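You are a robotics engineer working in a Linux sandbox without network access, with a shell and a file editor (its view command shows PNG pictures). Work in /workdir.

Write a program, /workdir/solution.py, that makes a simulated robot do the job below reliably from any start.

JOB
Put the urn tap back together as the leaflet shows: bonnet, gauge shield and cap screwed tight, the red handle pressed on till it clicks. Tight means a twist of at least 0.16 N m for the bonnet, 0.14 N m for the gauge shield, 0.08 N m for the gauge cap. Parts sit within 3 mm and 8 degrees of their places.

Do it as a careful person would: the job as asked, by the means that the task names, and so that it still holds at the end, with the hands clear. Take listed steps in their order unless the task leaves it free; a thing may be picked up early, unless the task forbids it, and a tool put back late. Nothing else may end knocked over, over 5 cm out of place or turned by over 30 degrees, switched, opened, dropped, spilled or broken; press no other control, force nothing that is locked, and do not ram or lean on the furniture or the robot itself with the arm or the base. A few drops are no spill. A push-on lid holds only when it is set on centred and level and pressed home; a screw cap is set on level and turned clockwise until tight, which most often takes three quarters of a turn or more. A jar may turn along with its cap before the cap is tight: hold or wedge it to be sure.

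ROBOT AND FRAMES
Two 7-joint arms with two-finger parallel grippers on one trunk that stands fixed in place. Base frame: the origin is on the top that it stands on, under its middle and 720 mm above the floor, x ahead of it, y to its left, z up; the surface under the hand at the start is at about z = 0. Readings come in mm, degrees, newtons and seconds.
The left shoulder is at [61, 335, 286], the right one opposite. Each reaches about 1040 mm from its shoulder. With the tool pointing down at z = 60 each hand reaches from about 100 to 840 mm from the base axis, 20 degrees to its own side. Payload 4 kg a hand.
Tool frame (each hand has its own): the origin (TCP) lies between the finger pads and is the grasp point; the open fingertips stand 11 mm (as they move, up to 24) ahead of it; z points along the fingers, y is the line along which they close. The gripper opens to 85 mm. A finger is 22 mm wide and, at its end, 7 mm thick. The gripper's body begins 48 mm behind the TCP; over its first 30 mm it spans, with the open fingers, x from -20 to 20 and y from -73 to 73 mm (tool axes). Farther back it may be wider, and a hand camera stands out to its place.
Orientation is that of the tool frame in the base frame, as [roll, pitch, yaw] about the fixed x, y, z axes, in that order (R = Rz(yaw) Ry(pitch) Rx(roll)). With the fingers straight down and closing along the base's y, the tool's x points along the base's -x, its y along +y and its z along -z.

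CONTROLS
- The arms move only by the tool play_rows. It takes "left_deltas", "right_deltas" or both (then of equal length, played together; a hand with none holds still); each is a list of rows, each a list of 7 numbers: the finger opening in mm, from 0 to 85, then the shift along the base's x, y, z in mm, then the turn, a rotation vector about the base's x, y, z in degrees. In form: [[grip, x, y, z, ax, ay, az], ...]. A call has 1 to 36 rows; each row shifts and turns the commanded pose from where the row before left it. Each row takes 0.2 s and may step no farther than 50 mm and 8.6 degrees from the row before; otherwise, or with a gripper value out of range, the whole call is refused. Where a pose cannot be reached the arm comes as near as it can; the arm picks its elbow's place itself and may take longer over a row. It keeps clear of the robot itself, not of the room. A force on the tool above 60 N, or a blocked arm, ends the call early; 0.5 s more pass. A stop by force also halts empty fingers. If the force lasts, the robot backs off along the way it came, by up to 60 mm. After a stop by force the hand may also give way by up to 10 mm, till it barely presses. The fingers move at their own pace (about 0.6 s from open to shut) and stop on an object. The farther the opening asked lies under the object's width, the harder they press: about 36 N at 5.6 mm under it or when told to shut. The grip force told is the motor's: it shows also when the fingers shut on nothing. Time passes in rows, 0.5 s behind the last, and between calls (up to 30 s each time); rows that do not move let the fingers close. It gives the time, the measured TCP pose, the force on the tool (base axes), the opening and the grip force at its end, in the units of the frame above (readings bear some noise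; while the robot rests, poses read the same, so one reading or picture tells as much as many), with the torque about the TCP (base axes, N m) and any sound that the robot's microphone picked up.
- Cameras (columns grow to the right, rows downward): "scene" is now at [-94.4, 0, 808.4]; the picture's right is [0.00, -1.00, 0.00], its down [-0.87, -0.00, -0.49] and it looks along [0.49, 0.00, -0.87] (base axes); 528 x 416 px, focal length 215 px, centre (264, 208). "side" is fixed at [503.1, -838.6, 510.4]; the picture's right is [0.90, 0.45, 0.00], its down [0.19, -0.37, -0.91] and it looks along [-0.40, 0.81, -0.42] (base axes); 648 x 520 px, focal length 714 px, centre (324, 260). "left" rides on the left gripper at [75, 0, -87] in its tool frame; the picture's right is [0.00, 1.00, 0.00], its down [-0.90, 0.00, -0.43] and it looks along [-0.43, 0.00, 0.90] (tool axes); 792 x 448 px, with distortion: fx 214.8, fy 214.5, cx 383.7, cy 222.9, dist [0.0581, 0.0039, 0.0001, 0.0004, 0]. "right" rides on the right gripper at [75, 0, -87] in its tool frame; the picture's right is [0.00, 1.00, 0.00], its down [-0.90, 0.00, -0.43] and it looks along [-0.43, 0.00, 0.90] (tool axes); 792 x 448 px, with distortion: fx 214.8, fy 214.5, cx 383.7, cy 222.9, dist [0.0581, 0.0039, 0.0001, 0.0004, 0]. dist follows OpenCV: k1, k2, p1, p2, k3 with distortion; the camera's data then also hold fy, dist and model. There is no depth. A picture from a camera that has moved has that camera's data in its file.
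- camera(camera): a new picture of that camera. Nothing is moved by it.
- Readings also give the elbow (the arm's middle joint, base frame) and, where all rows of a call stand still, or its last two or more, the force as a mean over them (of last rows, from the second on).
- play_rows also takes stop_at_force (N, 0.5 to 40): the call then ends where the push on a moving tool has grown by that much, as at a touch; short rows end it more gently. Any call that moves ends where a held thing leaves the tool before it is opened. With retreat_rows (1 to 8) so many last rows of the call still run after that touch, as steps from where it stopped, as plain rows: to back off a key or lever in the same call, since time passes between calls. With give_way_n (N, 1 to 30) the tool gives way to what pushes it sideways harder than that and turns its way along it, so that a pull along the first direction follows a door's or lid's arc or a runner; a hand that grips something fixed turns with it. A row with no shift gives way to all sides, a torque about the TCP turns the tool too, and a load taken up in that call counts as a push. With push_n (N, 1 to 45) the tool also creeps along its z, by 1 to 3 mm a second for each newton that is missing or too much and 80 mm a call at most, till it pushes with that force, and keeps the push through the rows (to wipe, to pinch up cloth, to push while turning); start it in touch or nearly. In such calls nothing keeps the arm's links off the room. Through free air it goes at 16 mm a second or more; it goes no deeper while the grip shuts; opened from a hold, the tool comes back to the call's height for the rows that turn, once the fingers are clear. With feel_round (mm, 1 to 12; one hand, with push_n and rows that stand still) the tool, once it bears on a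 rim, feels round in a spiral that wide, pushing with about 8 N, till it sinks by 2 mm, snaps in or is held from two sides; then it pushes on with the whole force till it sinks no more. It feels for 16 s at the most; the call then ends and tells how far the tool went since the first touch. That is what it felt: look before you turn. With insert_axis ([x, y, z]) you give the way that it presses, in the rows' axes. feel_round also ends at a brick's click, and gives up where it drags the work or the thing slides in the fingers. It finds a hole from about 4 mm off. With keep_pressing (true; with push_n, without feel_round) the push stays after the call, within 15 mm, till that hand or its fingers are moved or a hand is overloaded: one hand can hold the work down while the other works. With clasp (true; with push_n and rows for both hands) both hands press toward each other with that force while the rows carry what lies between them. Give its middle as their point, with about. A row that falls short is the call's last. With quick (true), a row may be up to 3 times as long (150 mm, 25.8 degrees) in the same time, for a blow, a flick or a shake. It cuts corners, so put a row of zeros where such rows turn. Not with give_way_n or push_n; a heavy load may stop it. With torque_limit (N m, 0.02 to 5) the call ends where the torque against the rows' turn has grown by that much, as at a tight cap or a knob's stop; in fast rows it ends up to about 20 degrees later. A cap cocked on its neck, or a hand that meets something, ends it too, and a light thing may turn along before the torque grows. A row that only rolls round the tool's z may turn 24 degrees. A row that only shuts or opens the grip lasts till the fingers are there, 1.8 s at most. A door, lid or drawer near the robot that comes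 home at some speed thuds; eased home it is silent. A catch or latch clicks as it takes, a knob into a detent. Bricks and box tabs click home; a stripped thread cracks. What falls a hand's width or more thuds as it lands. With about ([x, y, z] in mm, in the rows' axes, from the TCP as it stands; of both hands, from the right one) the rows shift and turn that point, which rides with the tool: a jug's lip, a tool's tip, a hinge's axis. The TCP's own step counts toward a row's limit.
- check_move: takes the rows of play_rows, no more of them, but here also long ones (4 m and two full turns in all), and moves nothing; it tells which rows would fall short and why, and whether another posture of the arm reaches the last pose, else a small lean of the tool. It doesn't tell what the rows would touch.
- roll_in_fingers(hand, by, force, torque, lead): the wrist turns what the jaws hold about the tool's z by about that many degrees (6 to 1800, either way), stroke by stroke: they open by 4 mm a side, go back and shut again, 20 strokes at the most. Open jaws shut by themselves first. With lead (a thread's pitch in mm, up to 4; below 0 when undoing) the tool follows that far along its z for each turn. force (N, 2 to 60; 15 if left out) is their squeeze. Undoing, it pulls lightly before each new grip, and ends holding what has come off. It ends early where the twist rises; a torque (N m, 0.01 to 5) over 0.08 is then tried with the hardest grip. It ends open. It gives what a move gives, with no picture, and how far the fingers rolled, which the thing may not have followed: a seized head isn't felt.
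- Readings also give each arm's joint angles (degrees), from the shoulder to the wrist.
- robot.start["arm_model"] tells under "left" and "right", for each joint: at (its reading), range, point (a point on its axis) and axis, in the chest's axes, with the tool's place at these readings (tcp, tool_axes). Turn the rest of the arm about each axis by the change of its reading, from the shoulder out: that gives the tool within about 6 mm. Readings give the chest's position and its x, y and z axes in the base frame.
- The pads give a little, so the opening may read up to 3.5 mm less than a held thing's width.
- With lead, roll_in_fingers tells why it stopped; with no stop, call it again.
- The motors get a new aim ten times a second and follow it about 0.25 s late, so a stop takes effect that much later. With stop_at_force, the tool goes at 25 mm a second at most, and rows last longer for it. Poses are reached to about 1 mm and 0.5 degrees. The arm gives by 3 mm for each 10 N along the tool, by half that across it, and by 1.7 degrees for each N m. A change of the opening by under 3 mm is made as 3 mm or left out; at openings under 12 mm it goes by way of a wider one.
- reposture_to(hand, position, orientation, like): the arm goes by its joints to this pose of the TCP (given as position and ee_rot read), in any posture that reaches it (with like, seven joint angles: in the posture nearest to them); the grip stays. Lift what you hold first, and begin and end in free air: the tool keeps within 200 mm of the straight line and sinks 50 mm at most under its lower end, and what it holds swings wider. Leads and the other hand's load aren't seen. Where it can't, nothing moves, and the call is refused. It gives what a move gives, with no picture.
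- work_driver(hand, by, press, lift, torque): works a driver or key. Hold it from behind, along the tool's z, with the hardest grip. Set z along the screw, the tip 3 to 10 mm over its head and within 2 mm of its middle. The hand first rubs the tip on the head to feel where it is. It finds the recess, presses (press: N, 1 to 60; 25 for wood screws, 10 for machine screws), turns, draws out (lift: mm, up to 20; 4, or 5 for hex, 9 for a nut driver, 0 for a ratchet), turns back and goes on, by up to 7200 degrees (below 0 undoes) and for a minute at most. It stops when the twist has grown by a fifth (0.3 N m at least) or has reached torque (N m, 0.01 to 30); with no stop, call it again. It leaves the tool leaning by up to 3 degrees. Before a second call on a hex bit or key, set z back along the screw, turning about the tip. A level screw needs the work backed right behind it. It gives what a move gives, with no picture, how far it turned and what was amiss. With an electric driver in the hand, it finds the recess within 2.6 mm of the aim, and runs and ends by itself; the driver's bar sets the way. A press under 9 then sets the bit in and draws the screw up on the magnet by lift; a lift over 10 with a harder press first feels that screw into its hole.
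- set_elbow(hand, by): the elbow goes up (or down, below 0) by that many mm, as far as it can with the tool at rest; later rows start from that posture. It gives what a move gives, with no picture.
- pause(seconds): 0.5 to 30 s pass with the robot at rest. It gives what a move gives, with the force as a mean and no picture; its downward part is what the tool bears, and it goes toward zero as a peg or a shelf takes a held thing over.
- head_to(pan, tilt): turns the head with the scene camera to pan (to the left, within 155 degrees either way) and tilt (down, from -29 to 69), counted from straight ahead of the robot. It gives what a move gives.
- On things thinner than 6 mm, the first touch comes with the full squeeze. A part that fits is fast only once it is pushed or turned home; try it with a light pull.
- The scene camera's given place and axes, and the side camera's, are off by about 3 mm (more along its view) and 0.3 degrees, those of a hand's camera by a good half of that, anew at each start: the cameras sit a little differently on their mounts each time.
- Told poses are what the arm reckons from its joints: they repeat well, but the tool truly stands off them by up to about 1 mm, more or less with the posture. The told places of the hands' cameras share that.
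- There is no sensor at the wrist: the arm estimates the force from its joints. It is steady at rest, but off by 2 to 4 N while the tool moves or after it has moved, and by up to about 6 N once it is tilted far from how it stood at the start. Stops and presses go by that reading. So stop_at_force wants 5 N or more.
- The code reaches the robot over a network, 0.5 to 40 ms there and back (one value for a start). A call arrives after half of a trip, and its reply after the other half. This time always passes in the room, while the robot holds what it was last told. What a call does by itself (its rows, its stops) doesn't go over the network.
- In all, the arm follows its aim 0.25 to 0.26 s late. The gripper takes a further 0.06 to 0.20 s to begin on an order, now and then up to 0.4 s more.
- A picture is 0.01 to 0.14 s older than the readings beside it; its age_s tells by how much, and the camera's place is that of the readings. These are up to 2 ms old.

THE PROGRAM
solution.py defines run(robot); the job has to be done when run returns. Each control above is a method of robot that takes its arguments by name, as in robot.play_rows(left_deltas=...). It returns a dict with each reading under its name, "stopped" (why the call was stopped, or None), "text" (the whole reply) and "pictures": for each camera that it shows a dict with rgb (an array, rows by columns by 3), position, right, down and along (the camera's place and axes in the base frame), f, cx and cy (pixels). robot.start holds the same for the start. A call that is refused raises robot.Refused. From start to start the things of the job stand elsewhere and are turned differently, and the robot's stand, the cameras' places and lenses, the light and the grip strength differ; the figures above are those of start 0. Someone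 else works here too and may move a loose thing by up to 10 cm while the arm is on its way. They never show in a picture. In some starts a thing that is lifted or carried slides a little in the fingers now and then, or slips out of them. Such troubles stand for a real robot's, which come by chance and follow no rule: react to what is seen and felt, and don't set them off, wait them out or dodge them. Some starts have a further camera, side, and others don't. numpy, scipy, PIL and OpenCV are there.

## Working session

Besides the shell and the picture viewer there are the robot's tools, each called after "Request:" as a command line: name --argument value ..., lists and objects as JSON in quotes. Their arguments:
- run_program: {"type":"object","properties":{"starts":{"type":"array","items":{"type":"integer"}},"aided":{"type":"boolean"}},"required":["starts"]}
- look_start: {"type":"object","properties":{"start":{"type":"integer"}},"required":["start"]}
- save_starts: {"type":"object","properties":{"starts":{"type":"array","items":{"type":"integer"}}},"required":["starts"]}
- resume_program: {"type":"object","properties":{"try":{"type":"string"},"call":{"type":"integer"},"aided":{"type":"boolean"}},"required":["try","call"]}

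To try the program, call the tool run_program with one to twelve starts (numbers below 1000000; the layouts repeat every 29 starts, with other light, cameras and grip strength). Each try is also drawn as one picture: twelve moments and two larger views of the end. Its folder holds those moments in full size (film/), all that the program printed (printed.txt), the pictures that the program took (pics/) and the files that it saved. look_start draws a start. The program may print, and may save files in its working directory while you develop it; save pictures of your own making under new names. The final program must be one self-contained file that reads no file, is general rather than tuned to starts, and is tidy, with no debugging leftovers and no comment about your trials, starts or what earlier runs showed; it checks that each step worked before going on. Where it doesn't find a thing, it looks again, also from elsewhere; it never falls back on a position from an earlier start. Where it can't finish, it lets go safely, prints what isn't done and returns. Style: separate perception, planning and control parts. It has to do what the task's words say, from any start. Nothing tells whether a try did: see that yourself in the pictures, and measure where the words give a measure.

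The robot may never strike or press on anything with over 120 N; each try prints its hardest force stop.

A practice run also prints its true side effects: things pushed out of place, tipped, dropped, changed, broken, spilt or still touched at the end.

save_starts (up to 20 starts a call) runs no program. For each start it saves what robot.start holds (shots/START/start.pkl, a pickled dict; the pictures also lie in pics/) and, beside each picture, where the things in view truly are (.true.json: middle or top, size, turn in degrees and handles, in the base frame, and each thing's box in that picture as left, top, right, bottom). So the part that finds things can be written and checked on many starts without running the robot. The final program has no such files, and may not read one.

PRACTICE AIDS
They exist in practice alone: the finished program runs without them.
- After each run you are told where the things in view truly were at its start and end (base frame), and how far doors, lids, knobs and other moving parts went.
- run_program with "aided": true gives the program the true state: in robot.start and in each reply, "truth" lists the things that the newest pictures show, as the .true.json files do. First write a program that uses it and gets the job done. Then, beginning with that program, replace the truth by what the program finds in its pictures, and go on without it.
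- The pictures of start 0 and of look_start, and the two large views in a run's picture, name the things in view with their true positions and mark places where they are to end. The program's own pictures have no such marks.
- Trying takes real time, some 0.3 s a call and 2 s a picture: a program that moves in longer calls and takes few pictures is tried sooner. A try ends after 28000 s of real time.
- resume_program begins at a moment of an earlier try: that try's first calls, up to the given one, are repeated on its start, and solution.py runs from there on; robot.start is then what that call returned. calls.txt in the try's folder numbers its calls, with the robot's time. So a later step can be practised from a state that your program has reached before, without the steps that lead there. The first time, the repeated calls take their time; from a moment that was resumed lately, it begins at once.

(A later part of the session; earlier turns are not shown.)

```bash
cd /workdir && cat src/d_view.py src/e_fit.py src/f_colour.py src/h_kin.py
```

```text
# ======================================================================================
# Perception
# ======================================================================================


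class View:
    """A picture with the pinhole camera that took it."""

    def __init__(self, picture, pose=None):
        self.rgb = np.asarray(picture["rgb"], np.uint8)
        self.pose = pose or self.told_pose(picture)
        self.focal = np.array([picture["f"], picture.get("fy", picture["f"])], float)
        self.centre = np.array([picture["cx"], picture["cy"]], float) - 0.5
        self.dist = np.array(picture.get("dist", np.zeros(5)), float)
        self.cache = {}
        self.covered = np.zeros(self.rgb.shape[:2], np.uint8)

    @staticmethod
    def told_pose(picture):
        axes = np.column_stack([picture["right"], picture["down"], picture["along"]])
        return Pose(np.array(picture["position"], float), Rotation.from_matrix(axes).as_matrix())

    def project(self, points):
        """Pixels of points; those behind the camera or far off its axis land outside the picture."""
        c = self.pose.local(points)
        x, y = np.moveaxis(np.clip(c[..., :2] / np.maximum(c[..., 2:], 1e-3), -4, 4), -1, 0)
        k1, k2, p1, p2, k3 = self.dist
        r2 = x * x + y * y
        grow = 1 + r2 * (k1 + r2 * (k2 + r2 * k3))
        bent = np.stack([x * grow + 2 * p1 * x * y + p2 * (r2 + 2 * x * x),
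                         y * grow + 2 * p2 * x * y + p1 * (r2 + 2 * y * y)], -1)
        return np.where(c[..., 2:] > 1, bent * self.focal + self.centre, -1e3)

    def rays(self, pixels):
        matrix = np.array([[self.focal[0], 0, self.centre[0]], [0, self.focal[1], self.centre[1]], [0, 0, 1]])
        flat = cv2.undistortPointsIter(np.asarray(pixels, float).reshape(-1, 1, 2), matrix, self.dist, None, None,
                                       (cv2.TERM_CRITERIA_COUNT, 30, 0))[:, 0]
        return unit(np.column_stack([flat, np.ones(len(flat))]) @ self.pose.R.T)

    def on_level(self, pixels, z):
        """Where the rays of pixels meet the level z."""
        rays = self.rays(pixels)
        return self.pose.p + rays * (z - self.pose.p[2]) / np.minimum(rays[:, 2:], -1e-3)

    def sees(self, pixels, border=3):
        return ((pixels > border) & (pixels < np.array(self.rgb.shape[1::-1]) - 1 - border)).all(-1)

    def draw(self, mask, hulls):
        """Fill the outlines of convex pieces into a mask."""
        for hull in hulls:
            pixels = self.project(hull)
            pixels = pixels[pixels[:, 0] > -999]
            if len(pixels) > 2:
                cv2.fillConvexPoly(mask, cv2.convexHull(np.round(pixels * 8).astype(np.int32)), 1, shift=3)
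        return mask

    def cover(self, hulls):
        """The same view, less what these convex pieces stand in front of."""
        view = copy(self)
        view.covered = self.covered | cv2.dilate(self.draw(np.zeros_like(self.covered), hulls), np.ones((5, 5)))
        return view

    def seen_from(self, frame):
        """The same view, with the camera's pose given in another frame."""
        view = copy(self)
        view.pose = frame.inverse() @ self.pose
        return view

    def open_at(self, pixels):
        """Whether pixels are in the picture and not covered."""
        inside = self.sees(pixels)
        column, row = np.moveaxis(np.round(pixels * inside[..., None]).astype(int), -1, 0)
        return inside & (self.covered[row, column] == 0)

    def shows(self, points):
        return self.open_at(self.project(points))

    def normals(self, points, tangents):
        """Pixels of edge points, and the edges' normals in the picture."""
        pixels = self.project(points)
        along = unit(self.project(points + 0.2 * tangents) - pixels)
        return pixels, along[:, ::-1] * [1, -1]

    def steepness(self, pixels, normals):
        """How fast the colour changes across edges at pixels (any shape that ends in points by 2)."""
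        if "slopes" not in self.cache:
            smooth = cv2.GaussianBlur(self.rgb.astype(np.float32), (0, 0), 0.6)
            self.cache["slopes"] = [np.int16(4 * cv2.Scharr(smooth, cv2.CV_32F, *order)) for order in ((1, 0), (0, 1))]
        grid = pixels.reshape(-1, len(normals), 2).astype(np.float32)
        dx, dy = (cv2.remap(slope, grid, None, cv2.INTER_CUBIC) / 128 for slope in self.cache["slopes"])
        across = np.linalg.norm(dx * normals[:, :1] + dy * normals[:, 1:], axis=-1)
        along = np.linalg.norm(dx * normals[:, 1:] - dy * normals[:, :1], axis=-1)
        return np.maximum(across - 0.5 * along, 0).reshape(pixels.shape[:-1])

    def nearest_edges(self, pixels, normals, reach):
        """How far along its normal the picture's edge lies from each pixel, and how clear it is (0 to 1)."""
        steps = np.arange(-reach - 0.25, reach + 0.3, 0.25)
        steep = self.steepness(pixels + steps[:, None, None] * normals, normals)
        before, here, after = steep[:-2], steep[1:-1], steep[2:]
        peaks = np.where((here >= before) & (here > after), here, 0)
        best = (np.sqrt(peaks) * np.exp(-0.5 * (steps[1:-1, None] / reach) ** 2)).argmax(0), np.arange(len(pixels))
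        bend = np.maximum(2 * here[best] - before[best] - after[best], 1e-6)
        offsets = steps[1:-1][best[0]] + 0.125 * np.clip((after[best] - before[best]) / bend, -1, 1)
        return offsets, np.clip((peaks[best] - 3) / 12, 0, 1)


@dataclass
class Match:
    """A fitted pose, and how well the pictures bear it out."""
    pose: Pose
    score: float = 0.0  # the share of the shape's edges that are seen
    edges: int = 0  # how many edge points were looked for
    colour: float = 0.0  # the share of its silhouette that has its colour
    footprint: float = 0.0  # how well its patch on the table's map stands out

    @property
    def evidence(self):
        return self.edges * (self.score - 0.35)

    @property
    def convincing(self):
        """Edges and colour bear it out, or the edges do so well that the colour may be lost in glare."""
        return self.score > 0.27 and self.colour > 0.25 or self.score > 0.7 and self.colour > 0.05


def fit(shape, guess, views, spread, pivot=np.zeros(3), axes=np.eye(3), reaches=(4, 3, 2, 1.5, 1.2, 1.2)):
    """Move a shape until its edges lie on those in the pictures.

    spread tells how far the guess may be off: three shifts along axes, and three turns about them at the shape's pivot.
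    """
    centre, state = guess.apply(pivot), np.zeros(6)
    spread = np.maximum(np.array(spread, float), 1e-3)
    pose, score = guess, 0.0
    for reach in reaches:
        slopes, offsets, clarity = [], [], []
        for view in views:
            points, tangents = shape.edges(pose.local(view.pose.p))
            wanted = view.shows(pose.apply(points))
            if wanted.sum() < 6:
                continue
            points = pose.apply(points[wanted])
            pixels, normals = view.normals(points, tangents[wanted] @ pose.R.T)
            offset, clear = view.nearest_edges(pixels, normals, reach)
            push = np.column_stack([((view.project(points + 0.1 * a) - pixels) * normals).sum(1) / 0.1 for a in axes.T])
            lever = np.radians((points - pose.apply(pivot)) @ axes)
            slopes.append(np.hstack([push, np.cross(lever, push)]))
            offsets.append(offset)
            clarity.append(clear)
        if not slopes:
            return Match(guess)
        slopes, offsets, clarity = np.vstack(slopes), np.concatenate(offsets), np.concatenate(clarity)
        step, noise = np.zeros(6), 0.25 ** 2 * max(len(offsets) / 25, 1)
        for _ in range(4):
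            weights = clarity / (1 + ((offsets - slopes @ step) / max(reach / 3, 0.4)) ** 2) ** 2 / noise
            step = np.linalg.solve(slopes.T @ (slopes * weights[:, None]) + np.diag(spread ** -2),
                                   slopes.T @ (weights * offsets) - state / spread ** 2)
        state += step
        spin = Rotation.from_rotvec(np.radians(axes @ state[3:])).as_matrix()
        pose = guess.turned(spin, centre).shifted(axes @ state[:3])
        score = np.mean((abs(offsets - slopes @ step) < 0.7) * np.minimum(2 * clarity, 1))
    return Match(pose, score, len(offsets))


def shift_search(shape, guesses, views, shifts):
    """The guess, with one of the shifts added, whose edges lie best on those in the pictures."""
    best, found = -1.0, guesses[0]
    for guess in guesses:
        total, count = np.zeros((2, len(shifts)))
        for view in views:
            points, tangents = (a[::len(a) // 140 + 1] for a in shape.edges(guess.local(view.pose.p)))
            if len(points) < 6:
                continue
            _, normals = view.normals(guess.apply(points), tangents @ guess.R.T)
            pixels = view.project(guess.apply(points) + shifts[:, None])
            shown = view.open_at(pixels)
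            total += (np.sqrt(np.minimum(view.steepness(pixels, normals), 16)) * shown).sum(1)
            count += shown.sum(1)
        merit = total / (count + 0.15 * count.max() + 1)
        if merit.max() > best:
            best, found = merit.max(), guess.shifted(shifts[merit.argmax()])
    return found


def level_shifts(reach, step):
    steps = np.arange(-int(reach / step), int(reach / step) + 1) * step
    shifts = np.array([[x, y, 0] for x in steps for y in steps])
    return shifts[np.linalg.norm(shifts, axis=1) <= reach]


def camera_mount(picture, tool):
    """Where a hand's camera sits on its tool, from the outline of the open fingers in its picture."""
    view = View(picture, tool.inverse() @ View.told_pose(picture))
    edges = joined(line_samples(a * side, b * side, np.linalg.norm(b - a) / 8.5)
                   for a, b in FINGER_EDGES for side in ([1, 1, 1], [1, -1, 1]))
    outline = SimpleNamespace(edges=lambda eye: edges)
    shifts = np.mgrid[-5:6, -5:6, -5:6].reshape(3, -1).T
    _, normals = view.normals(*edges)
    sharp = np.minimum(view.steepness(view.project(edges[0] + shifts[:, None]), normals), 20).mean(1)
    match = fit(outline, at(*shifts[sharp.argmax()]), [view], [3, 3, 3, 0.15, 0.15, 0.15], pivot=view.pose.p,
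                reaches=(3, 2, 1.5, 1.5))
    return match.pose.inverse() @ view.pose


def ramp(values, low, high):
    return np.clip((values - low) / (high - low), 0, 1)


def tints(view):
    """Red and blue over green, and lightness, of each pixel: logarithms, counted from those of the green mat."""
    logs = np.log(cv2.GaussianBlur(view.rgb.astype(np.float32), (0, 0), 0.7) + 8)
    tint = np.dstack([logs[..., 0] - logs[..., 1], logs[..., 2] - logs[..., 1], logs[..., 1]])
    sample = tint[::3, ::3].reshape(-1, 3)
    green = -sample[:, :2].mean(1)
    sample = sample[(green > 0.08) & (green < 0.3) & (abs(sample[:, 0] - sample[:, 1]) < 0.35) & (sample[:, 2] > 4.3)]
    if len(sample) < 50:
        return tint - np.float32([-0.12, -0.18, 4.95])
    counts, *bins = np.histogram2d(sample[:, 0], sample[:, 1], 40, [[-0.5, 0.3]] * 2)
    peak = np.unravel_index(ndimage.gaussian_filter(counts, 1).argmax(), counts.shape)
    near = np.hypot(*(sample[:, :2] - [bins[0][peak[0]], bins[1][peak[1]]]).T) < 0.08
    return tint - np.median(sample[near], 0)


def likeness(view, colour):
    """How well each pixel fits a colour, from 0 to 255."""
    if "tints" not in view.cache:
        view.cache["tints"] = np.float16(tints(view))
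    if colour not in view.cache:
        red, blue, light = np.moveaxis(np.float32(view.cache["tints"]), -1, 0)
        strength, hue = np.hypot(red, blue), np.degrees(np.arctan2(blue, red))
        grey = ramp(np.hypot(red - 0.17, blue - 0.08), 0.22, 0.12) * ramp(strength, 0.06, 0.13)
        if colour in HUES:
            middle, spread, least = HUES[colour]
            like = ramp(abs(wrap(hue - middle)), 1.4 * spread, spread) * ramp(strength, 0.6 * least, least)
        elif colour == "mat":
            like = (strength < 0.09) & (light > -0.7)
        elif colour == "bare":
            wood = (np.hypot(red - 0.36, blue + 0.1) < 0.14) & (abs(light) < 0.6)
            like = np.maximum(likeness(view, "mat") > 0, cv2.morphologyEx(np.uint8(wood), cv2.MORPH_OPEN, np.ones((9, 9))))
        else:
            like = dict(black=grey * ramp(light, -0.25, -0.55), white=grey * ramp(light, -0.05, 0.15),
                        metal=np.maximum(grey * ramp(light, -1.0, -0.5), ramp(light, 0.25, 0.45) * (strength < 0.35)),
                        glass=ramp(light - cv2.medianBlur(np.uint8(np.clip(light * 100 + 128, 0, 255)), 41) / 100 + 1.28,
                                   0.02, 0.08) * (strength < 0.2))[colour]
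        view.cache[colour] = np.uint8(255 * np.float32(like))
    return view.cache[colour]


HUES = dict(blue=(140, 14, 0.35), green=(220, 20, 0.35), red=(4, 13, 0.55), orange=(-40, 14, 0.5),
            yellow=(-70, 11, 0.45), navy=(100, 25, 0.25), rust=(-20, 22, 0.5))  # hue, its spread, least strength


def sampled(view, colour, points):
    """Likeness to a colour (0 to 1) where points appear, and whether they do."""
    pixels = view.project(points).astype(np.float32)
    flat = pixels.reshape(-1, pixels.shape[-2], 2)
    shown = cv2.remap(1 - view.covered, flat, None, cv2.INTER_NEAREST).reshape(pixels.shape[:-1]) > 0
    return cv2.remap(likeness(view, colour), flat, None, cv2.INTER_LINEAR).reshape(shown.shape) / 255 * shown, shown


CELL = 2.5
GROUND = np.moveaxis(np.mgrid[-130:650:CELL, -620:720:CELL, 0:1], 0, -1)[:, :, 0]


def cell_of(points):
    """Row and column in a map of the table."""
    cells = np.round((np.asarray(points)[..., :2] - GROUND[0, 0, :2]) / CELL).astype(int)
    return tuple(np.moveaxis(np.clip(cells, 0, np.array(GROUND.shape[:2]) - 1), -1, 0))


def colour_map(views, colour, level):
    """A map of the table: how much the views agree that there is this colour at this height."""
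    total, weights = 0.0, 1e-9
    for view in views:
        like, shown = sampled(view, colour, GROUND + level * Z)
        weight = shown * (300 / np.linalg.norm(GROUND - view.pose.p, axis=-1)) ** 4
        total, weights = total + like * weight, weights + weight
    return np.float32(total / weights)


def bare_map(views, level):
    """A map of the table: 1 where some view sees bare table through this height, 0 where none does, a half where unseen."""
    bare, shown = np.any([np.array(sampled(view, "bare", GROUND + level * Z)) > 0.5 for view in views], axis=0)
    return np.float32(np.where(shown, bare, 0.5))


# ======================================================================================
# Planning
# ======================================================================================


class ArmModel:
    """Kinematics of one seven-joint arm, for many postures at a time."""

    def __init__(self, description, chest):
        self.reference = np.array(description["at"], float)
        self.low, self.high = np.array(description["range"], float).T
        self.points = chest.apply(description["point"])
        self.axes = unit(np.array(description["axis"], float) @ chest.R.T)
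        self.tool = chest @ Pose(np.array(description["tcp"], float),
                                 Rotation.from_matrix(np.array(description["tool_axes"]).T).as_matrix())
        points, axes, _, _ = (a[0] for a in self.forward(np.zeros((1, 7))))
        self.foot = points[0] * [1, 1, 0]
        self.shoulder = np.array([*points[0, :2], points[1, 2]])
        self.upper, self.fore = points[3, 2] - points[1, 2], points[5, 2] - points[3, 2]
        self.stretched = self.forward(np.zeros((1, 7)))[3][0]
        self.hand = self.forward(np.zeros((1, 7)))[2][0, 2] - points[5, 2]
        self.signs, self.side = np.sign(axes[:, 1] + axes[:, 2]), np.sign(self.foot[1])

    def forward(self, q):
        """Joint places, joint axes, tool places and tool axes of postures q (n by 7)."""
        q = np.radians(np.atleast_2d(q) - self.reference)
        R, p = np.broadcast_to(np.eye(3), (len(q), 3, 3)), np.zeros((len(q), 3))
        points, axes = [], []
        for j in range(7):
            points.append(R @ self.points[j] + p)
            axes.append(R @ self.axes[j])
            K = np.cross(np.eye(3), self.axes[j])
            R = R @ (np.eye(3) + np.sin(q[:, j, None, None]) * K + (1 - np.cos(q[:, j, None, None])) * (K @ K))
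            p = points[-1] - R @ self.points[j]
        return np.stack(points, 1), np.stack(axes, 1), R @ self.tool.p + p, R @ self.tool.R

    def links(self, q):
        """Convex pieces that enclose the upper arm and the forearm."""
        joints = self.forward(q)[0][0]
        ball = 55 * unit(np.array([corner for corner in product((-1, 0, 1), repeat=3) if any(corner)]))
        places = np.vstack([np.linspace(self.shoulder, joints[3], 5), np.linspace(joints[3], joints[5], 5)])
        return [np.vstack([a + ball, b + ball]) for a, b in zip(places, places[1:])]

    def follow(self, q, p, R, rounds=4):
        """Postures near q that put the tool at places p with axes R, and whether they do."""
        q, lever = np.array(np.atleast_2d(q), float), 200.0
        for n in range(rounds + 1):
            points, axes, at, has = self.forward(q)
            spin = Rotation.from_matrix(R @ has.transpose(0, 2, 1)).as_rotvec()
            error = np.hstack([p - at, lever * spin])
            if n == rounds:
                return q, np.linalg.norm(error, axis=1) < 1.5
            J = np.concatenate([np.cross(axes, at[:, None] - points), lever * axes], 2)
            weights = np.linalg.solve(J.transpose(0, 2, 1) @ J + 25.0 * np.eye(6), error[..., None])
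            q += np.degrees((J @ weights)[..., 0])

    def sweep(self, q, poses):
        """Points from mid upper arm to wrist, while the joints take the least way from posture q through tool poses."""
        postures = accumulate(poses, lambda q, pose: self.follow(q, pose.p, pose.R, rounds=2)[0][0], initial=q)
        _, shoulder, _, elbow, _, wrist, _ = np.moveaxis(self.forward(list(postures))[0], 1, 0)
        return np.concatenate([np.linspace(shoulder, elbow, 6)[3:], np.linspace(elbow, wrist, 7)[1:-1]])

    def solve(self, p, R):
        """Postures for tool places p and axes R, with the elbow at its highest, and whether they reach them."""
        wrist = p - self.hand * R[:, :, 2] - self.shoulder
        span = np.linalg.norm(wrist, axis=1, keepdims=True)
        ahead = unit(wrist)
        outward = np.cross(ahead, unit(np.cross(Z, ahead)))
        along = np.clip((self.upper ** 2 - self.fore ** 2 + span ** 2) / (2 * span), -self.upper, self.upper)
        upper = unit(ahead * along + outward * np.sqrt(np.maximum(self.upper ** 2 - along ** 2, 1.0)))
        fore = unit(wrist - upper * self.upper)
        q, frame = np.zeros((len(p), 7)), np.broadcast_to(np.eye(3), R.shape)
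        for j, link in ((0, upper), (2, fore), (4, R[:, :, 2])):
            v = np.einsum("nji,nj->ni", frame, link)
            q[:, j], q[:, j + 1] = np.arctan2(v[:, 1], v[:, 0]), np.arccos(np.clip(v[:, 2], -1, 1))
            frame = frame @ Rotation.from_euler("ZY", q[:, j:j + 2]).as_matrix()
        rest = frame.transpose(0, 2, 1) @ R @ self.stretched.T
        q[:, 6] = np.arctan2(rest[:, 1, 0], rest[:, 0, 0])
        q, reached = self.follow(np.degrees(q) * self.signs, p, R)
        return wrap(q), reached

    def overreach(self, pose):
        """The level shift by which a tool pose lies beyond what the nearly stretched arm reaches."""
        wrist = pose.p - self.hand * pose.axis - self.shoulder
        reach = np.sqrt(max((0.98 * (self.upper + self.fore)) ** 2 - wrist[2] ** 2, 0))
        return unit(wrist * LEVEL) * max(np.hypot(*wrist[:2]) - reach, 0)

    def polar(self, pose, twist_near=0.0):
        """A tool pose as the arm has it: the wrist's bearing and distance, the tool's height, lean (two) and twist."""
        wrist = pose.p - self.hand * pose.axis - self.foot
        R = turn(Z, -bearing(wrist)) @ pose.R
        lean = Rotation.from_matrix(swing(-Z, R[:, 2]))
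        twist = twist_near + wrap(bearing(lean.inv().apply(R[:, 0])) - twist_near)
        return np.array([bearing(wrist), np.hypot(*wrist[:2]), pose.p[2], *lean.as_rotvec(degrees=True)[:2], twist])

    def unpolar(self, polar):
        way, distance, height, *lean, twist = polar
        R = turn(Z, way) @ Rotation.from_rotvec([*lean, 0], degrees=True).as_matrix() @ tool_down(twist)
        return Pose((self.foot + distance * heading(way) + self.hand * R[:, 2]) * [1, 1, 0] + height * Z, R)

    def arc(self, start, end, twist_near=0.0):
        """Poses from start to end that go round the arm's foot and do not wind up the wrist."""
        a, b = self.polar(start, twist_near), self.polar(end)
        n = int(np.ceil(max(abs(b - a) / [15, 150, 150, 20, 20, 30]) + 1e-6))
        return [self.unpolar(a + (b - a) * k / n) for k in range(1, n + 1)]

    def station(self, way, distance, height, twist):
        """A pose with the fingers straight down; way and twist count outward, to the arm's own side."""
        return self.unpolar([self.side * way, distance, height, 0, 0, self.side * twist])

    def strain(self, poses):
        """How awkward each of some tool poses is for the arm; infinite where it is out of reach."""
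        q, reached = self.solve(np.array([pose.p for pose in poses]), np.array([pose.R for pose in poses]))
        way, distance, twist = np.array([self.polar(pose) for pose in poses])[:, [0, 1, 5]].T
        fine = reached & (abs(q[:, 1::2]) < self.high[1::2] - 4).all(1) & (abs(twist) < 165) & (abs(self.side * way - 10) < 145)
        return np.where(fine, (twist / 110) ** 2 + (twist / 150) ** 12 + (way / 120) ** 12 + ((distance - 420) / 260) ** 2, np.inf)
```

```bash
cd /workdir && cat src/i_plan.py src/m_arm.py
```

```text
PARK = (55, 420, 330, 0)  # stations of an arm: bearing, distance from its foot, height, twist
SURVEYS = ((PARK, (12, 270, 300, -12), (-35, 330, 300, 35), (-66, 260, 300, 50)),
           ((100, 280, 300, -80), (30, 260, 300, -90), (-20, 260, 300, 90), (-50, 380, 300, 0), (-82, 260, 300, 90)))
STAND_OFF, HOVER, LEAST_ROOM, TRAVEL_ROOM, TRAVEL_HEIGHT = 45.0, 28.0, 3.0, 20.0, 60.0
SHOULDER_ROOM, UNDER_SHOULDER = 210.0, 170.0  # the tool keeps this far from the other arm's foot, or this low
ELBOW_ROOM = 80.0  # from the middle of the arm's links
EASY = 4.5  # the cost up to which a plan is as good as any


@dataclass
class Plan:
    """Tool poses for one hand to go through, with its fingers at some opening."""
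    hand: str
    poses: list
    cost: float
    opening: float = 0.0
    part: Pose = None  # where the part is taken to be
    direct: bool = False  # its grip is the one that the tap needs


def ranked(plans):
    return sorted((plan for plan in plans if plan.cost < np.inf), key=lambda plan: plan.cost)


def filled(poses, shift=15.0, spin=6.0):
    """The same way in steps of at most this shift and spin."""
    dense = [poses[0]]
    for a, b in zip(poses, poses[1:]):
        distance, angle = a.gap(b)
        dense += [a.toward(b, share) for share in np.linspace(0, 1, int(max(distance / shift, angle / spin) - 0.01) + 2)[1:]]
    return dense


@dataclass(frozen=True)
class Grip:
    """A way to take a part that has some pose."""
    kind: Kind
    part: Pose
    yaw: float  # where the camera is
    lean: float = 0.0  # of the fingers, that way
    roll: float = 0.0  # of the fingers, to the side
    waist: float = 0.0  # where on the part; none for a grip from straight above, as the tap needs it

    @property
    def opening(self):
        return (self.kind.girth(self.waist) if self.waist else self.kind.width) + (9 if self.roll else 14)

    @property
    def tool(self):
        kind, part, rolled = self.kind, self.part, turn(heading(self.yaw), self.roll)
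        R = rolled @ tool_down(self.yaw) @ turn(Y, self.lean)
        if not self.waist:
            return Pose(part.apply(kind.grip * Z) - R[:, 2] * fingertips(kind.width), R)
        if tilt_of(part) == 90:
            least = (2 * PAD_HALF * np.cos(np.radians(self.lean)) + 2.5) * (R[:, 2] @ part.axis < -0.5)
            middle = part.apply(min(max(self.waist, least), kind.height) * Z)
            depth = middle[2] - 1.8 - abs(rolled[2, :2]).max() * (self.opening / 2 + 8)
            corner = middle - depth / rolled[2, 2] * rolled[:, 2]
        else:
            foot = min(part.p[2], part.apply(kind.height * Z)[2])
            corner = part.apply(kind.middle) * LEVEL - 3 * np.sign(self.lean) * heading(self.yaw)
            corner += (foot + max(self.waist - 10, 1.8)) * Z
        return Pose(corner - R @ [-PAD_HALF * np.sign(self.lean), 0, fingertips(kind.girth(self.waist))], R)

    @property
    def cost(self):
        """Of a grip that is less sure, or after which the part cannot be stood up."""
        if not self.waist:
            return 0.0
        upright = not tilt_of(self.part.turned(righting(self.kind, self.tool, self.part)))
        return (3 + abs(abs(self.lean) - 51 * (upright and tilt_of(self.part) > 0)) / 25 + 0.5 * (self.lean < 0)
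                + 5 * (not upright) + abs(self.roll) / 6 + 2 * (self.waist != self.kind.waists[0]))


def top_grips(kind, part):
    """Grips on an upright part from straight above."""
    yaws = np.arange(0, 360, 15) if kind.round else yaw_of(part) + np.array([0, 180])
    return [Grip(kind, part, yaw) for yaw in yaws if not tilt_of(part)]


def side_grips(kind, part):
    """Grips that only serve to move a part or to stand it up."""
    if tilt_of(part) != 90:
        return [Grip(kind, part, yaw, lean, 0, kind.waists[0]) for yaw in range(0, 360, 15) for lean in range(-59, 72, 10)]
    ends = [part] + [part.turned(turn(part.R[:, 0], 180), part.apply(kind.middle))] * kind.two_ended
    choices = product(ends, yaw_of(part) + np.array([0, 180]), range(-60, 71, 10), range(-14, 15, 7), kind.waists)
    grips = (Grip(kind, *choice) for choice in choices)
    return [grip for grip in grips if grip.part.apply(grip.waist * Z)[2] > 0.7 * abs(grip.roll)]


def righting(kind, tool, part):
    """The rotation that brings a held part into its next resting posture: one nearer to upright if the grip allows."""
    def hand_stays_above(spin):
        corners = part.turned(spin, tool.p).apply(kind.shape.corners)
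        return tool.turned(spin).apply(HAND_BODY)[:, 2].min() > corners[:, 2].min() + 2

    tilt, fingers = tilt_of(part), tool.axis * LEVEL
    upright = swing(part.axis, Z)
    if tilt == 0 or tilt == 90 and fingers @ part.axis < -0.55 and hand_stays_above(upright):
        return upright
    along = unit(part.axis * LEVEL if tilt == 90 else -fingers)
    lying = swing(part.axis, along - np.tan(np.radians(kind.dip)) * Z)
    if tilt == 180 and not (np.linalg.norm(fingers) > 0.55 and hand_stays_above(lying)):
        return swing(part.axis, -Z)
    return lying


class Planner:
    """Proposes ways for the hands, the best first. It moves nothing."""

    def __init__(self, scene, models):
        self.scene, self.models = scene, models

    def clearances(self, poses, points, but=None):
        """For each tool pose, how near points in the tool's frame come to anything; below 0 if into the table."""
        placed = np.array([pose.apply(points) for pose in poses])
        return np.where(placed[..., 2].min(1) > -0.5, self.scene.room(placed, but).min(1), -1)

    def crowding(self, poses, points, but=None):
        """The cost of coming near things; infinite if too near."""
        room = self.clearances(poses, points, but).min()
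        return np.inf if room < LEAST_ROOM else 8 / room

    def arm_stays_clear(self, hand, joints, poses):
        """Whether elbow and forearm keep off the things on the table while the tool goes through poses."""
        room = self.scene.from_clutter(self.models[hand].sweep(joints, filled(poses, 30, 8))).min(0)
        return room.min() > min(room[0] - 3, ELBOW_ROOM)

    def other_foot(self, hand):
        return next(model.foot for other, model in self.models.items() if other != hand)

    def strain(self, hand, poses):
        """The cost of the most awkward pose, and of coming near the other arm; infinite if one is out of reach."""
        nearest = min(level_distance(pose.backed(by).p, self.other_foot(hand)) for pose in poses for by in (40, 150, 300))
        return self.models[hand].strain(poses).max() + (150 / nearest) ** 4

    def climbs(self, hand, pose, height):
        """Ways from a pose to a height: straight up, or slanting to stay in reach or away from the other shoulder."""
        model, top = self.models[hand], pose.at_height(height)
        if np.any(model.overreach(top)):
            levels = [pose.at_height(z) for z in np.arange(pose.p[2], height, 10)]
            return [[next((level for level in levels[::-1] if not np.any(model.overreach(level))), pose),
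                     top.shifted(-model.overreach(top))]]
        away = (pose.p - self.other_foot(hand)) * LEVEL
        lacking = SHOULDER_ROOM - np.linalg.norm(away)
        slanting = [pose.at_height(max(pose.p[2], UNDER_SHOULDER)), top.shifted(lacking * unit(away))]
        return [slanting] * bool(lacking > 0 and height > UNDER_SHOULDER) + [[top]]

    def routes(self, hand, start, twist, goal, points, lowest):
        """Clear ways from start to goal, each in three legs: up, round the arm's foot, and up or down."""
        first, last = self.clearances([start, goal], points) - 1
        far = level_distance(start.p, goal.p) > 100
        for height in np.arange(max(start.p[2], lowest * far), max(start.p[2] + 1, 460), 25):
            for up, down in product(self.climbs(hand, start, height), self.climbs(hand, goal, height)):
                arc = self.models[hand].arc(up[-1], down[-1], twist)
                across = filled([up[-1], *arc])
                places = np.array([pose.p for pose in across])
                needed = np.minimum(first + 0.15 * level_distance(places, start.p), last + 0.15 * level_distance(places, goal.p))
                if (min(pose.apply(points)[:, 2].min() for pose in across) > TRAVEL_HEIGHT * far
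                        and (self.clearances(across, points) > np.minimum(needed, TRAVEL_ROOM)).all()
                        and self.clearances(filled([start, *up]), points).min() > min(first, 6)
                        and self.clearances(filled([goal, *down]), points).min() > min(last, 6)):
                    yield [up, arc, [*down[:-1], goal]]

    def overhead(self, tool, points, room):
        """The lowest pose beside and above a tool's pose that has the camera where the tool was, or None."""
        for up in (0, 30, 60, 90):
            look = tool.shifted(up * Z - CAMERA_OFFSET * unit(tool.R[:, 0] * LEVEL))
            if self.clearances(filled([look, tool.shifted(up * Z)]), points).min() > room:
                return look
        return None

    def takes(self, name, grips, hands):
        """Plans to take a part: a pose to look at it from, two to come near it, the grip, and two to lift it."""
        plans = []
        for grip in grips:
            tool, points = grip.tool, hand_points(grip.opening)
            lifted = tool.shifted((20 if grip.part.p[2] > 3 and not tilt_of(grip.part) else 4) * Z)
            near, out = tool.backed(STAND_OFF), lifted.backed(STAND_OFF)
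            cost = self.crowding([tool, lifted, *filled([tool.backed(8), near, out])], points, name)
            if cost == np.inf or grip.kind.shape.distance(grip.part.local(tool.apply(points))).min() < 0:
                continue
            look = tool.backed(100) if grip.waist else self.overhead(tool.backed(60), points, 6)
            between = look and (look if grip.waist else near.at_height(look.p[2]))
            if look and self.crowding(filled([between, near]), points, name) < 2:
                plans += [Plan(hand, [look, between, near, tool, lifted, out], cost + grip.cost + self.strain(hand, [look, tool]),
                               grip.opening, grip.part, not grip.waist) for hand in hands]
        return ranked(plans)

    def fetches(self, name, inserters):
        """Plans to take a loose part: for the tap if that is easy, else also to put it down better."""
        kind, part = PARTS[name], self.scene.loose[name]
        direct = self.takes(name, top_grips(kind, part), inserters)
        yield from (plan for plan in direct if plan.cost < EASY)
        yield from ranked([plan for plan in direct if plan.cost >= EASY] + self.takes(name, side_grips(kind, part), HANDS))

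    def spots(self, hands, near):
        """Free places on the table from which one of these hands easily takes a part, the best first."""
        spots = GROUND[::12, ::12][ndimage.uniform_filter(np.float32(self.scene.free), 25, mode="constant")[::12, ::12] > 0.93]
        spots = spots[level_distance(spots, self.scene.tap.p) < 330]
        room = np.min([self.scene.room(spots + z * Z) for z in (10, 50, 100)], axis=0)
        reach = np.min([abs(level_distance(spots, self.models[hand].foot) - 440) for hand in hands], axis=0)
        feet = np.min([level_distance(spots, pose.p) for _, pose in self.scene.fixed], axis=0)
        cost = level_distance(spots, near) / 300 + (reach / 170) ** 4 + (150 / feet) ** 4 + (ROOM_MOST - room) / 10
        return spots[room > 35][np.argsort(cost[room > 35])]

    def set_downs(self, hand, tool, load, opening, inserters):
        """Plans to put a held part where it is better taken again: a pose above, the one to let go at, one to leave by."""
        kind, empty, loaded = load.kind, hand_points(opening + 12), hand_points(opening, load)
        tool = tool.turned(righting(kind, tool, tool @ load.pose))
        for spot in islice(self.spots(inserters, tool.p), 0, 60, 2):
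            plans = []
            for yaw in range(0, 360, 30):
                down = tool.turned(turn(Z, yaw))
                lowest = min((down @ load.pose).apply(kind.shape.corners)[:, 2].min(), down.apply(empty)[:, 2].min() - 1)
                down = down.shifted(spot - (down @ load.pose).apply(kind.middle) * LEVEL - lowest * Z)
                poses = [down.shifted(35 * Z), down, down.backed(STAND_OFF + 10)]
                cost = self.strain(hand, poses)
                if cost < np.inf:
                    cost += self.crowding(poses[:1], loaded) + self.crowding(poses, empty)
                    part = down @ load.pose
                    plans.append(Plan(hand, poses, cost, opening + 12, kind.resting(tilt_of(part), spot, yaw_of(part))))
            for plan in ranked(plans)[:4]:
                if plan.cost < EASY and self.promising(load.name, plan.part, inserters):
                    yield plan

    def promising(self, name, part, inserters):
        """Whether a part in this pose can be taken in a grip that gets it on."""
        if not tilt_of(part):
            return any(plan.cost < EASY for plan in self.takes(name, top_grips(PARTS[name], part), inserters))
        grips = [grip for grip in side_grips(PARTS[name], part) if grip.cost < (EASY if tilt_of(part) == 90 else 9)]
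        return any(self.takes(name, [grip], HANDS) for grip in grips)

    def insertions(self, step, hand, load=None):
        """Plans to bring a part into the tap: a pose to look down on its place, two above it, and the lowest."""
        kind, tap = PARTS[step.part], self.scene.tap
        load = load or Load(step.part, Grip(kind, at(), 0).tool.inverse())
        empty, loaded = hand_points(kind.width + 12), hand_points(kind.width, load)
        plans = []
        for yaw in yaw_of(tap) + np.arange(0, 360, 15 if kind.round else 180):
            R = swing(tool_down(yaw) @ load.pose.axis, Z) @ tool_down(yaw)
            hover, lowest = (Pose(tap.apply([step.x, 0, z]) - R @ load.pose.p, R) for z in (step.clears + HOVER, step.rests))
            look = self.overhead(hover, loaded, 12)
            if look:
                room = self.clearances([lowest.backed(by) for by in (4, 20, 45)], empty, step.over).min()
                cost = self.strain(hand, [look, lowest]) + (2 / room if room > 2 else np.inf) + (look.p[2] - hover.p[2]) / 90
                plans.append(Plan(hand, [look, hover.at_height(look.p[2]), hover, lowest], cost, kind.width + 12))
        return ranked(plans)

    def extractions(self, step, part, hands):
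        """Plans to take a part out of the tap again: a pose beside its place, two above the part, and the grip."""
        off = (part.p - self.scene.tap.apply([step.x, 0, step.rests])) * (not step.sunk)
        for plan in ranked(plan for hand in hands for plan in self.insertions(step, hand)):
            look, *above, lowest = plan.poses
            yield Plan(plan.hand, [look, *(pose.shifted(off * LEVEL) for pose in above),
                                   lowest.shifted(off * LEVEL + max(off[2], 1) * Z)], plan.cost, plan.opening)

    def inspections(self, step):
        """Plans to look at a part's place from aside, and then from straight above."""
        return ranked(Plan(hand, plan.poses[2::-1], plan.cost, plan.opening)
                      for hand in HANDS for plan in self.insertions(step, hand))


# ======================================================================================
# Control
# ======================================================================================

ROW_TURN, ROWS_A_CALL = 8.4, 36
FAST, CAREFUL, SLOW, GENTLE = 30.0, 15.0, 3.0, 1.0  # mm a row
TOUCH = 6.0  # N
LINED_UP = 0.35
# Run-up, depth and rows of a press. Rubber under a part gives way to a slow press, but much less to a brisk one.
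PRESSES = ((0, 16, 8), (4, 14, 1), (8, 14, 1), (10, 15, 1), (12, 16, 1), (14, 16, 1), (16, 17, 1))


def after_row(pose, row):
    return pose.shifted(row[1:4]).turned(Rotation.from_rotvec(row[4:], degrees=True).as_matrix())


class Body:
    """The robot with its newest readings."""

    def __init__(self, robot):
        self.robot, self.readings = robot, robot.start
        chest = Pose(np.array(robot.start["chest position"], float),
                     Rotation.from_matrix(np.array(robot.start["chest axes"], float).T).as_matrix())
        self.arms = {hand: Arm(self, hand, ArmModel(robot.start["arm_model"][hand], chest)) for hand in HANDS}

    def call(self, control, **arguments):
        try:
            self.readings = getattr(self.robot, control)(**arguments)
        except self.robot.Refused as refusal:
            raise Trouble(f"{control} was refused: {refusal}") from refusal
        return self.readings


class Arm:
    """One arm with its gripper and camera."""

    def __init__(self, body, hand, model):
        self.body, self.hand, self.model, self.load = body, hand, model, None
        self.aim, self.asked_opening = self.pose, min(self.opening, 85.0)
        self.mount = camera_mount(body.robot.start["pictures"][hand], self.pose)

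    def reading(self, name):
        return np.array(self.body.readings[f"{self.hand}_{name}"], float)

    @property
    def pose(self):
        return Pose(self.reading("position"), Rotation.from_euler("xyz", self.reading("ee_rot"), True).as_matrix())

    @property
    def opening(self):
        return float(self.reading("width"))

    @property
    def holds(self):
        """Whether there is something between the fingers."""
        return self.reading("grasp_force") > 0.7 and self.opening > 3

    @property
    def joints(self):
        return self.reading("joint angles")

    @property
    def twist(self):
        """Roughly how far the wrist is wound."""
        return -self.model.side * self.joints[6]

    def picture(self):
        """The hand camera's view, less what the fingers and the arms stand in front of."""
        tool = self.pose
        hulls = [tool.apply(block.corners) for block in finger_blocks(self.opening)]
        hulls += [hull for arm in self.body.arms.values() for hull in arm.model.links(arm.joints)]
        return View(self.body.robot.camera(camera=self.hand)["pictures"][self.hand], tool @ self.mount).cover(hulls)

    def rows(self, poses):
        """Rows that lead the commanded pose to one pose each; the robot takes them in tenths."""
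        rows, aim = [], self.aim
        for pose in poses:
            step = [*(pose.p - aim.p), *Rotation.from_matrix(pose.R @ aim.R.T).as_rotvec(degrees=True)]
            rows.append([self.asked_opening, *np.round(step, 1).tolist()])
            aim = after_row(aim, rows[-1])
        return rows

    def steps(self, poses, shift, spin=ROW_TURN):
        return filled([self.aim, *poses], shift, spin)[1:]

    def reaches(self, poses):
        """Whether the robot says that it can take the tool through these poses."""
        try:
            reply = self.body.robot.check_move(**{f"{self.hand}_deltas": self.rows(self.steps(poses, 4000, 90))})
        except self.body.robot.Refused:
            return False
        return "every row is in reach" in reply["text"]

    def check_load(self):
        """Note where the load is, and make sure that it is still held."""
        if self.load:
            self.load.last_place = self.pose.apply(self.load.pose.apply(self.load.kind.middle))
            if not self.holds:
                self.load = None
                raise Trouble("it has slipped out of the fingers")

    def play(self, poses, **options):
        """Lead the tool through poses, one a row; tells why it was stopped, if so."""
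        false_alarms = 0
        while poses:
            rows = self.rows(poses[:ROWS_A_CALL])
            reply = self.body.call("play_rows", **{f"{self.hand}_deltas": rows}, **options)
            stopped = reply["stopped"] or ("short by" in reply["text"] and "a pose is out of reach")
            self.aim = self.pose if stopped else reduce(after_row, rows, self.aim)
            self.check_load()
            if not stopped:
                poses = poses[ROWS_A_CALL:]
            elif "left the tool" in stopped and false_alarms < 3:  # a soft part has given a little
                false_alarms += 1
                poses = self.steps(poses[np.argmin([sum(self.aim.gap(pose)) for pose in poses]):], FAST + 1)
            else:
                return stopped
        return None

    def move(self, *poses, shift=CAREFUL, rest=0):
        """Go through poses in free air."""
        for steps in (self.steps(poses, shift) + [poses[-1]] * rest, [poses[-1]] * 5):
            if stopped := self.play(steps):
                raise Trouble(stopped)
            distance, angle = self.pose.gap(poses[-1])
            if distance < 3 and angle < 2:
                return
        self.creep(self.pose.p - self.aim.p)
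        raise Trouble("the hand is held back on its way")

    def creep(self, by, shift=SLOW):
        """Shift the tool slowly; tells whether it got there without touching anything."""
        return not self.play(self.steps([self.aim.shifted(by)], shift), stop_at_force=TOUCH)

    def line_up(self, goal, point):
        """Bring a point of the tool down to a place, so that it keeps its line when it goes on down.

        A joint that reverses jumps a little, so the last steps have to be straight ones.
        """
        for _ in range(4):
            self.move(self.aim.shifted(goal + 9 * Z - self.pose.apply(point)), shift=2 * SLOW)
            straight = 0
            for height in np.arange(7.5, -1, -1.5):
                off = goal + height * Z - self.pose.apply(point)
                straight = (straight + 1) * (np.linalg.norm(off * LEVEL) < LINED_UP)
                if not self.creep(off * (Z if straight else Z + 0.6 * LEVEL)):
                    return False
            if straight and level_distance(goal, self.pose.apply(point)) < 1.3 * LINED_UP:
                break
        return True

    def set_opening(self, opening):
        self.asked_opening = float(min(opening, 85.0))
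        self.play([self.aim])

    def close_on(self, kind):
        """Shut the fingers on a part, and wait till the grip has settled."""
        self.set_opening(kind.squeeze)
        self.play([self.aim] * 4)

    def let_go(self, opening):
        self.load = None
        self.set_opening(opening)

    def feel_in(self):
        """Push lightly and feel round till the load sinks into its place."""
        self.play([self.aim] * 3, push_n=10, feel_round=3)
        self.aim = self.pose

    def press_till_click(self):
        """Press with the shut fingertips on what is under them, more briskly each time; tells whether it clicked."""
        self.set_opening(0)
        above = self.aim
        self.creep(-22 * Z)
        touch = self.aim
        for run_up, depth, rows in PRESSES:
            self.move(touch.shifted(run_up * Z), shift=2 * SLOW)
            start, end = self.aim, touch.shifted(-depth * Z)
            stopped = self.play([start.toward(end, (row + 1) / rows) for row in range(rows)] + [end] * 2)
            clicked = any(word in str(self.body.readings.get("heard", "")) for word in ("snap", "click"))
            if clicked or stopped:
                break
        self.move(above, shift=2 * SLOW)
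        return clicked

    def roll(self, degrees, torque):
        """Turn what is between the fingers along a thread; tells whether that torque was reached, and after what turn."""
        self.load = None
        reply = self.body.call("roll_in_fingers", hand=self.hand, by=degrees, force=30, torque=torque, lead=2)
        self.aim, self.asked_opening = self.pose, self.opening
        return "torque" in (reply["stopped"] or ""), abs(reply.get("fingers rolled", degrees))

    def usual_posture(self, pose):
        return self.model.solve(pose.p[None], pose.R[None])[0][0]

    def raise_elbow(self):
        """Lift the elbow if it has sunk far under its usual height."""
        usual, present = self.model.forward([self.usual_posture(self.aim), self.joints])[0][:, 3, 2]
        if present < min(usual - 100, 430):
            self.body.call("set_elbow", hand=self.hand, by=float(usual - present - 60))
            self.aim = self.pose

    def reposture(self, pose):
        """Go by the joints to a pose, and into the usual posture for it; tells whether the robot found a way."""
        for _ in range(6):
            with suppress(Trouble):
                self.body.call("reposture_to", hand=self.hand, position=pose.p.tolist(), like=self.usual_posture(pose).tolist(),
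                               orientation=Rotation.from_matrix(pose.R).as_euler("xyz", degrees=True).tolist())
                self.aim = self.pose
                return True
        return False
```

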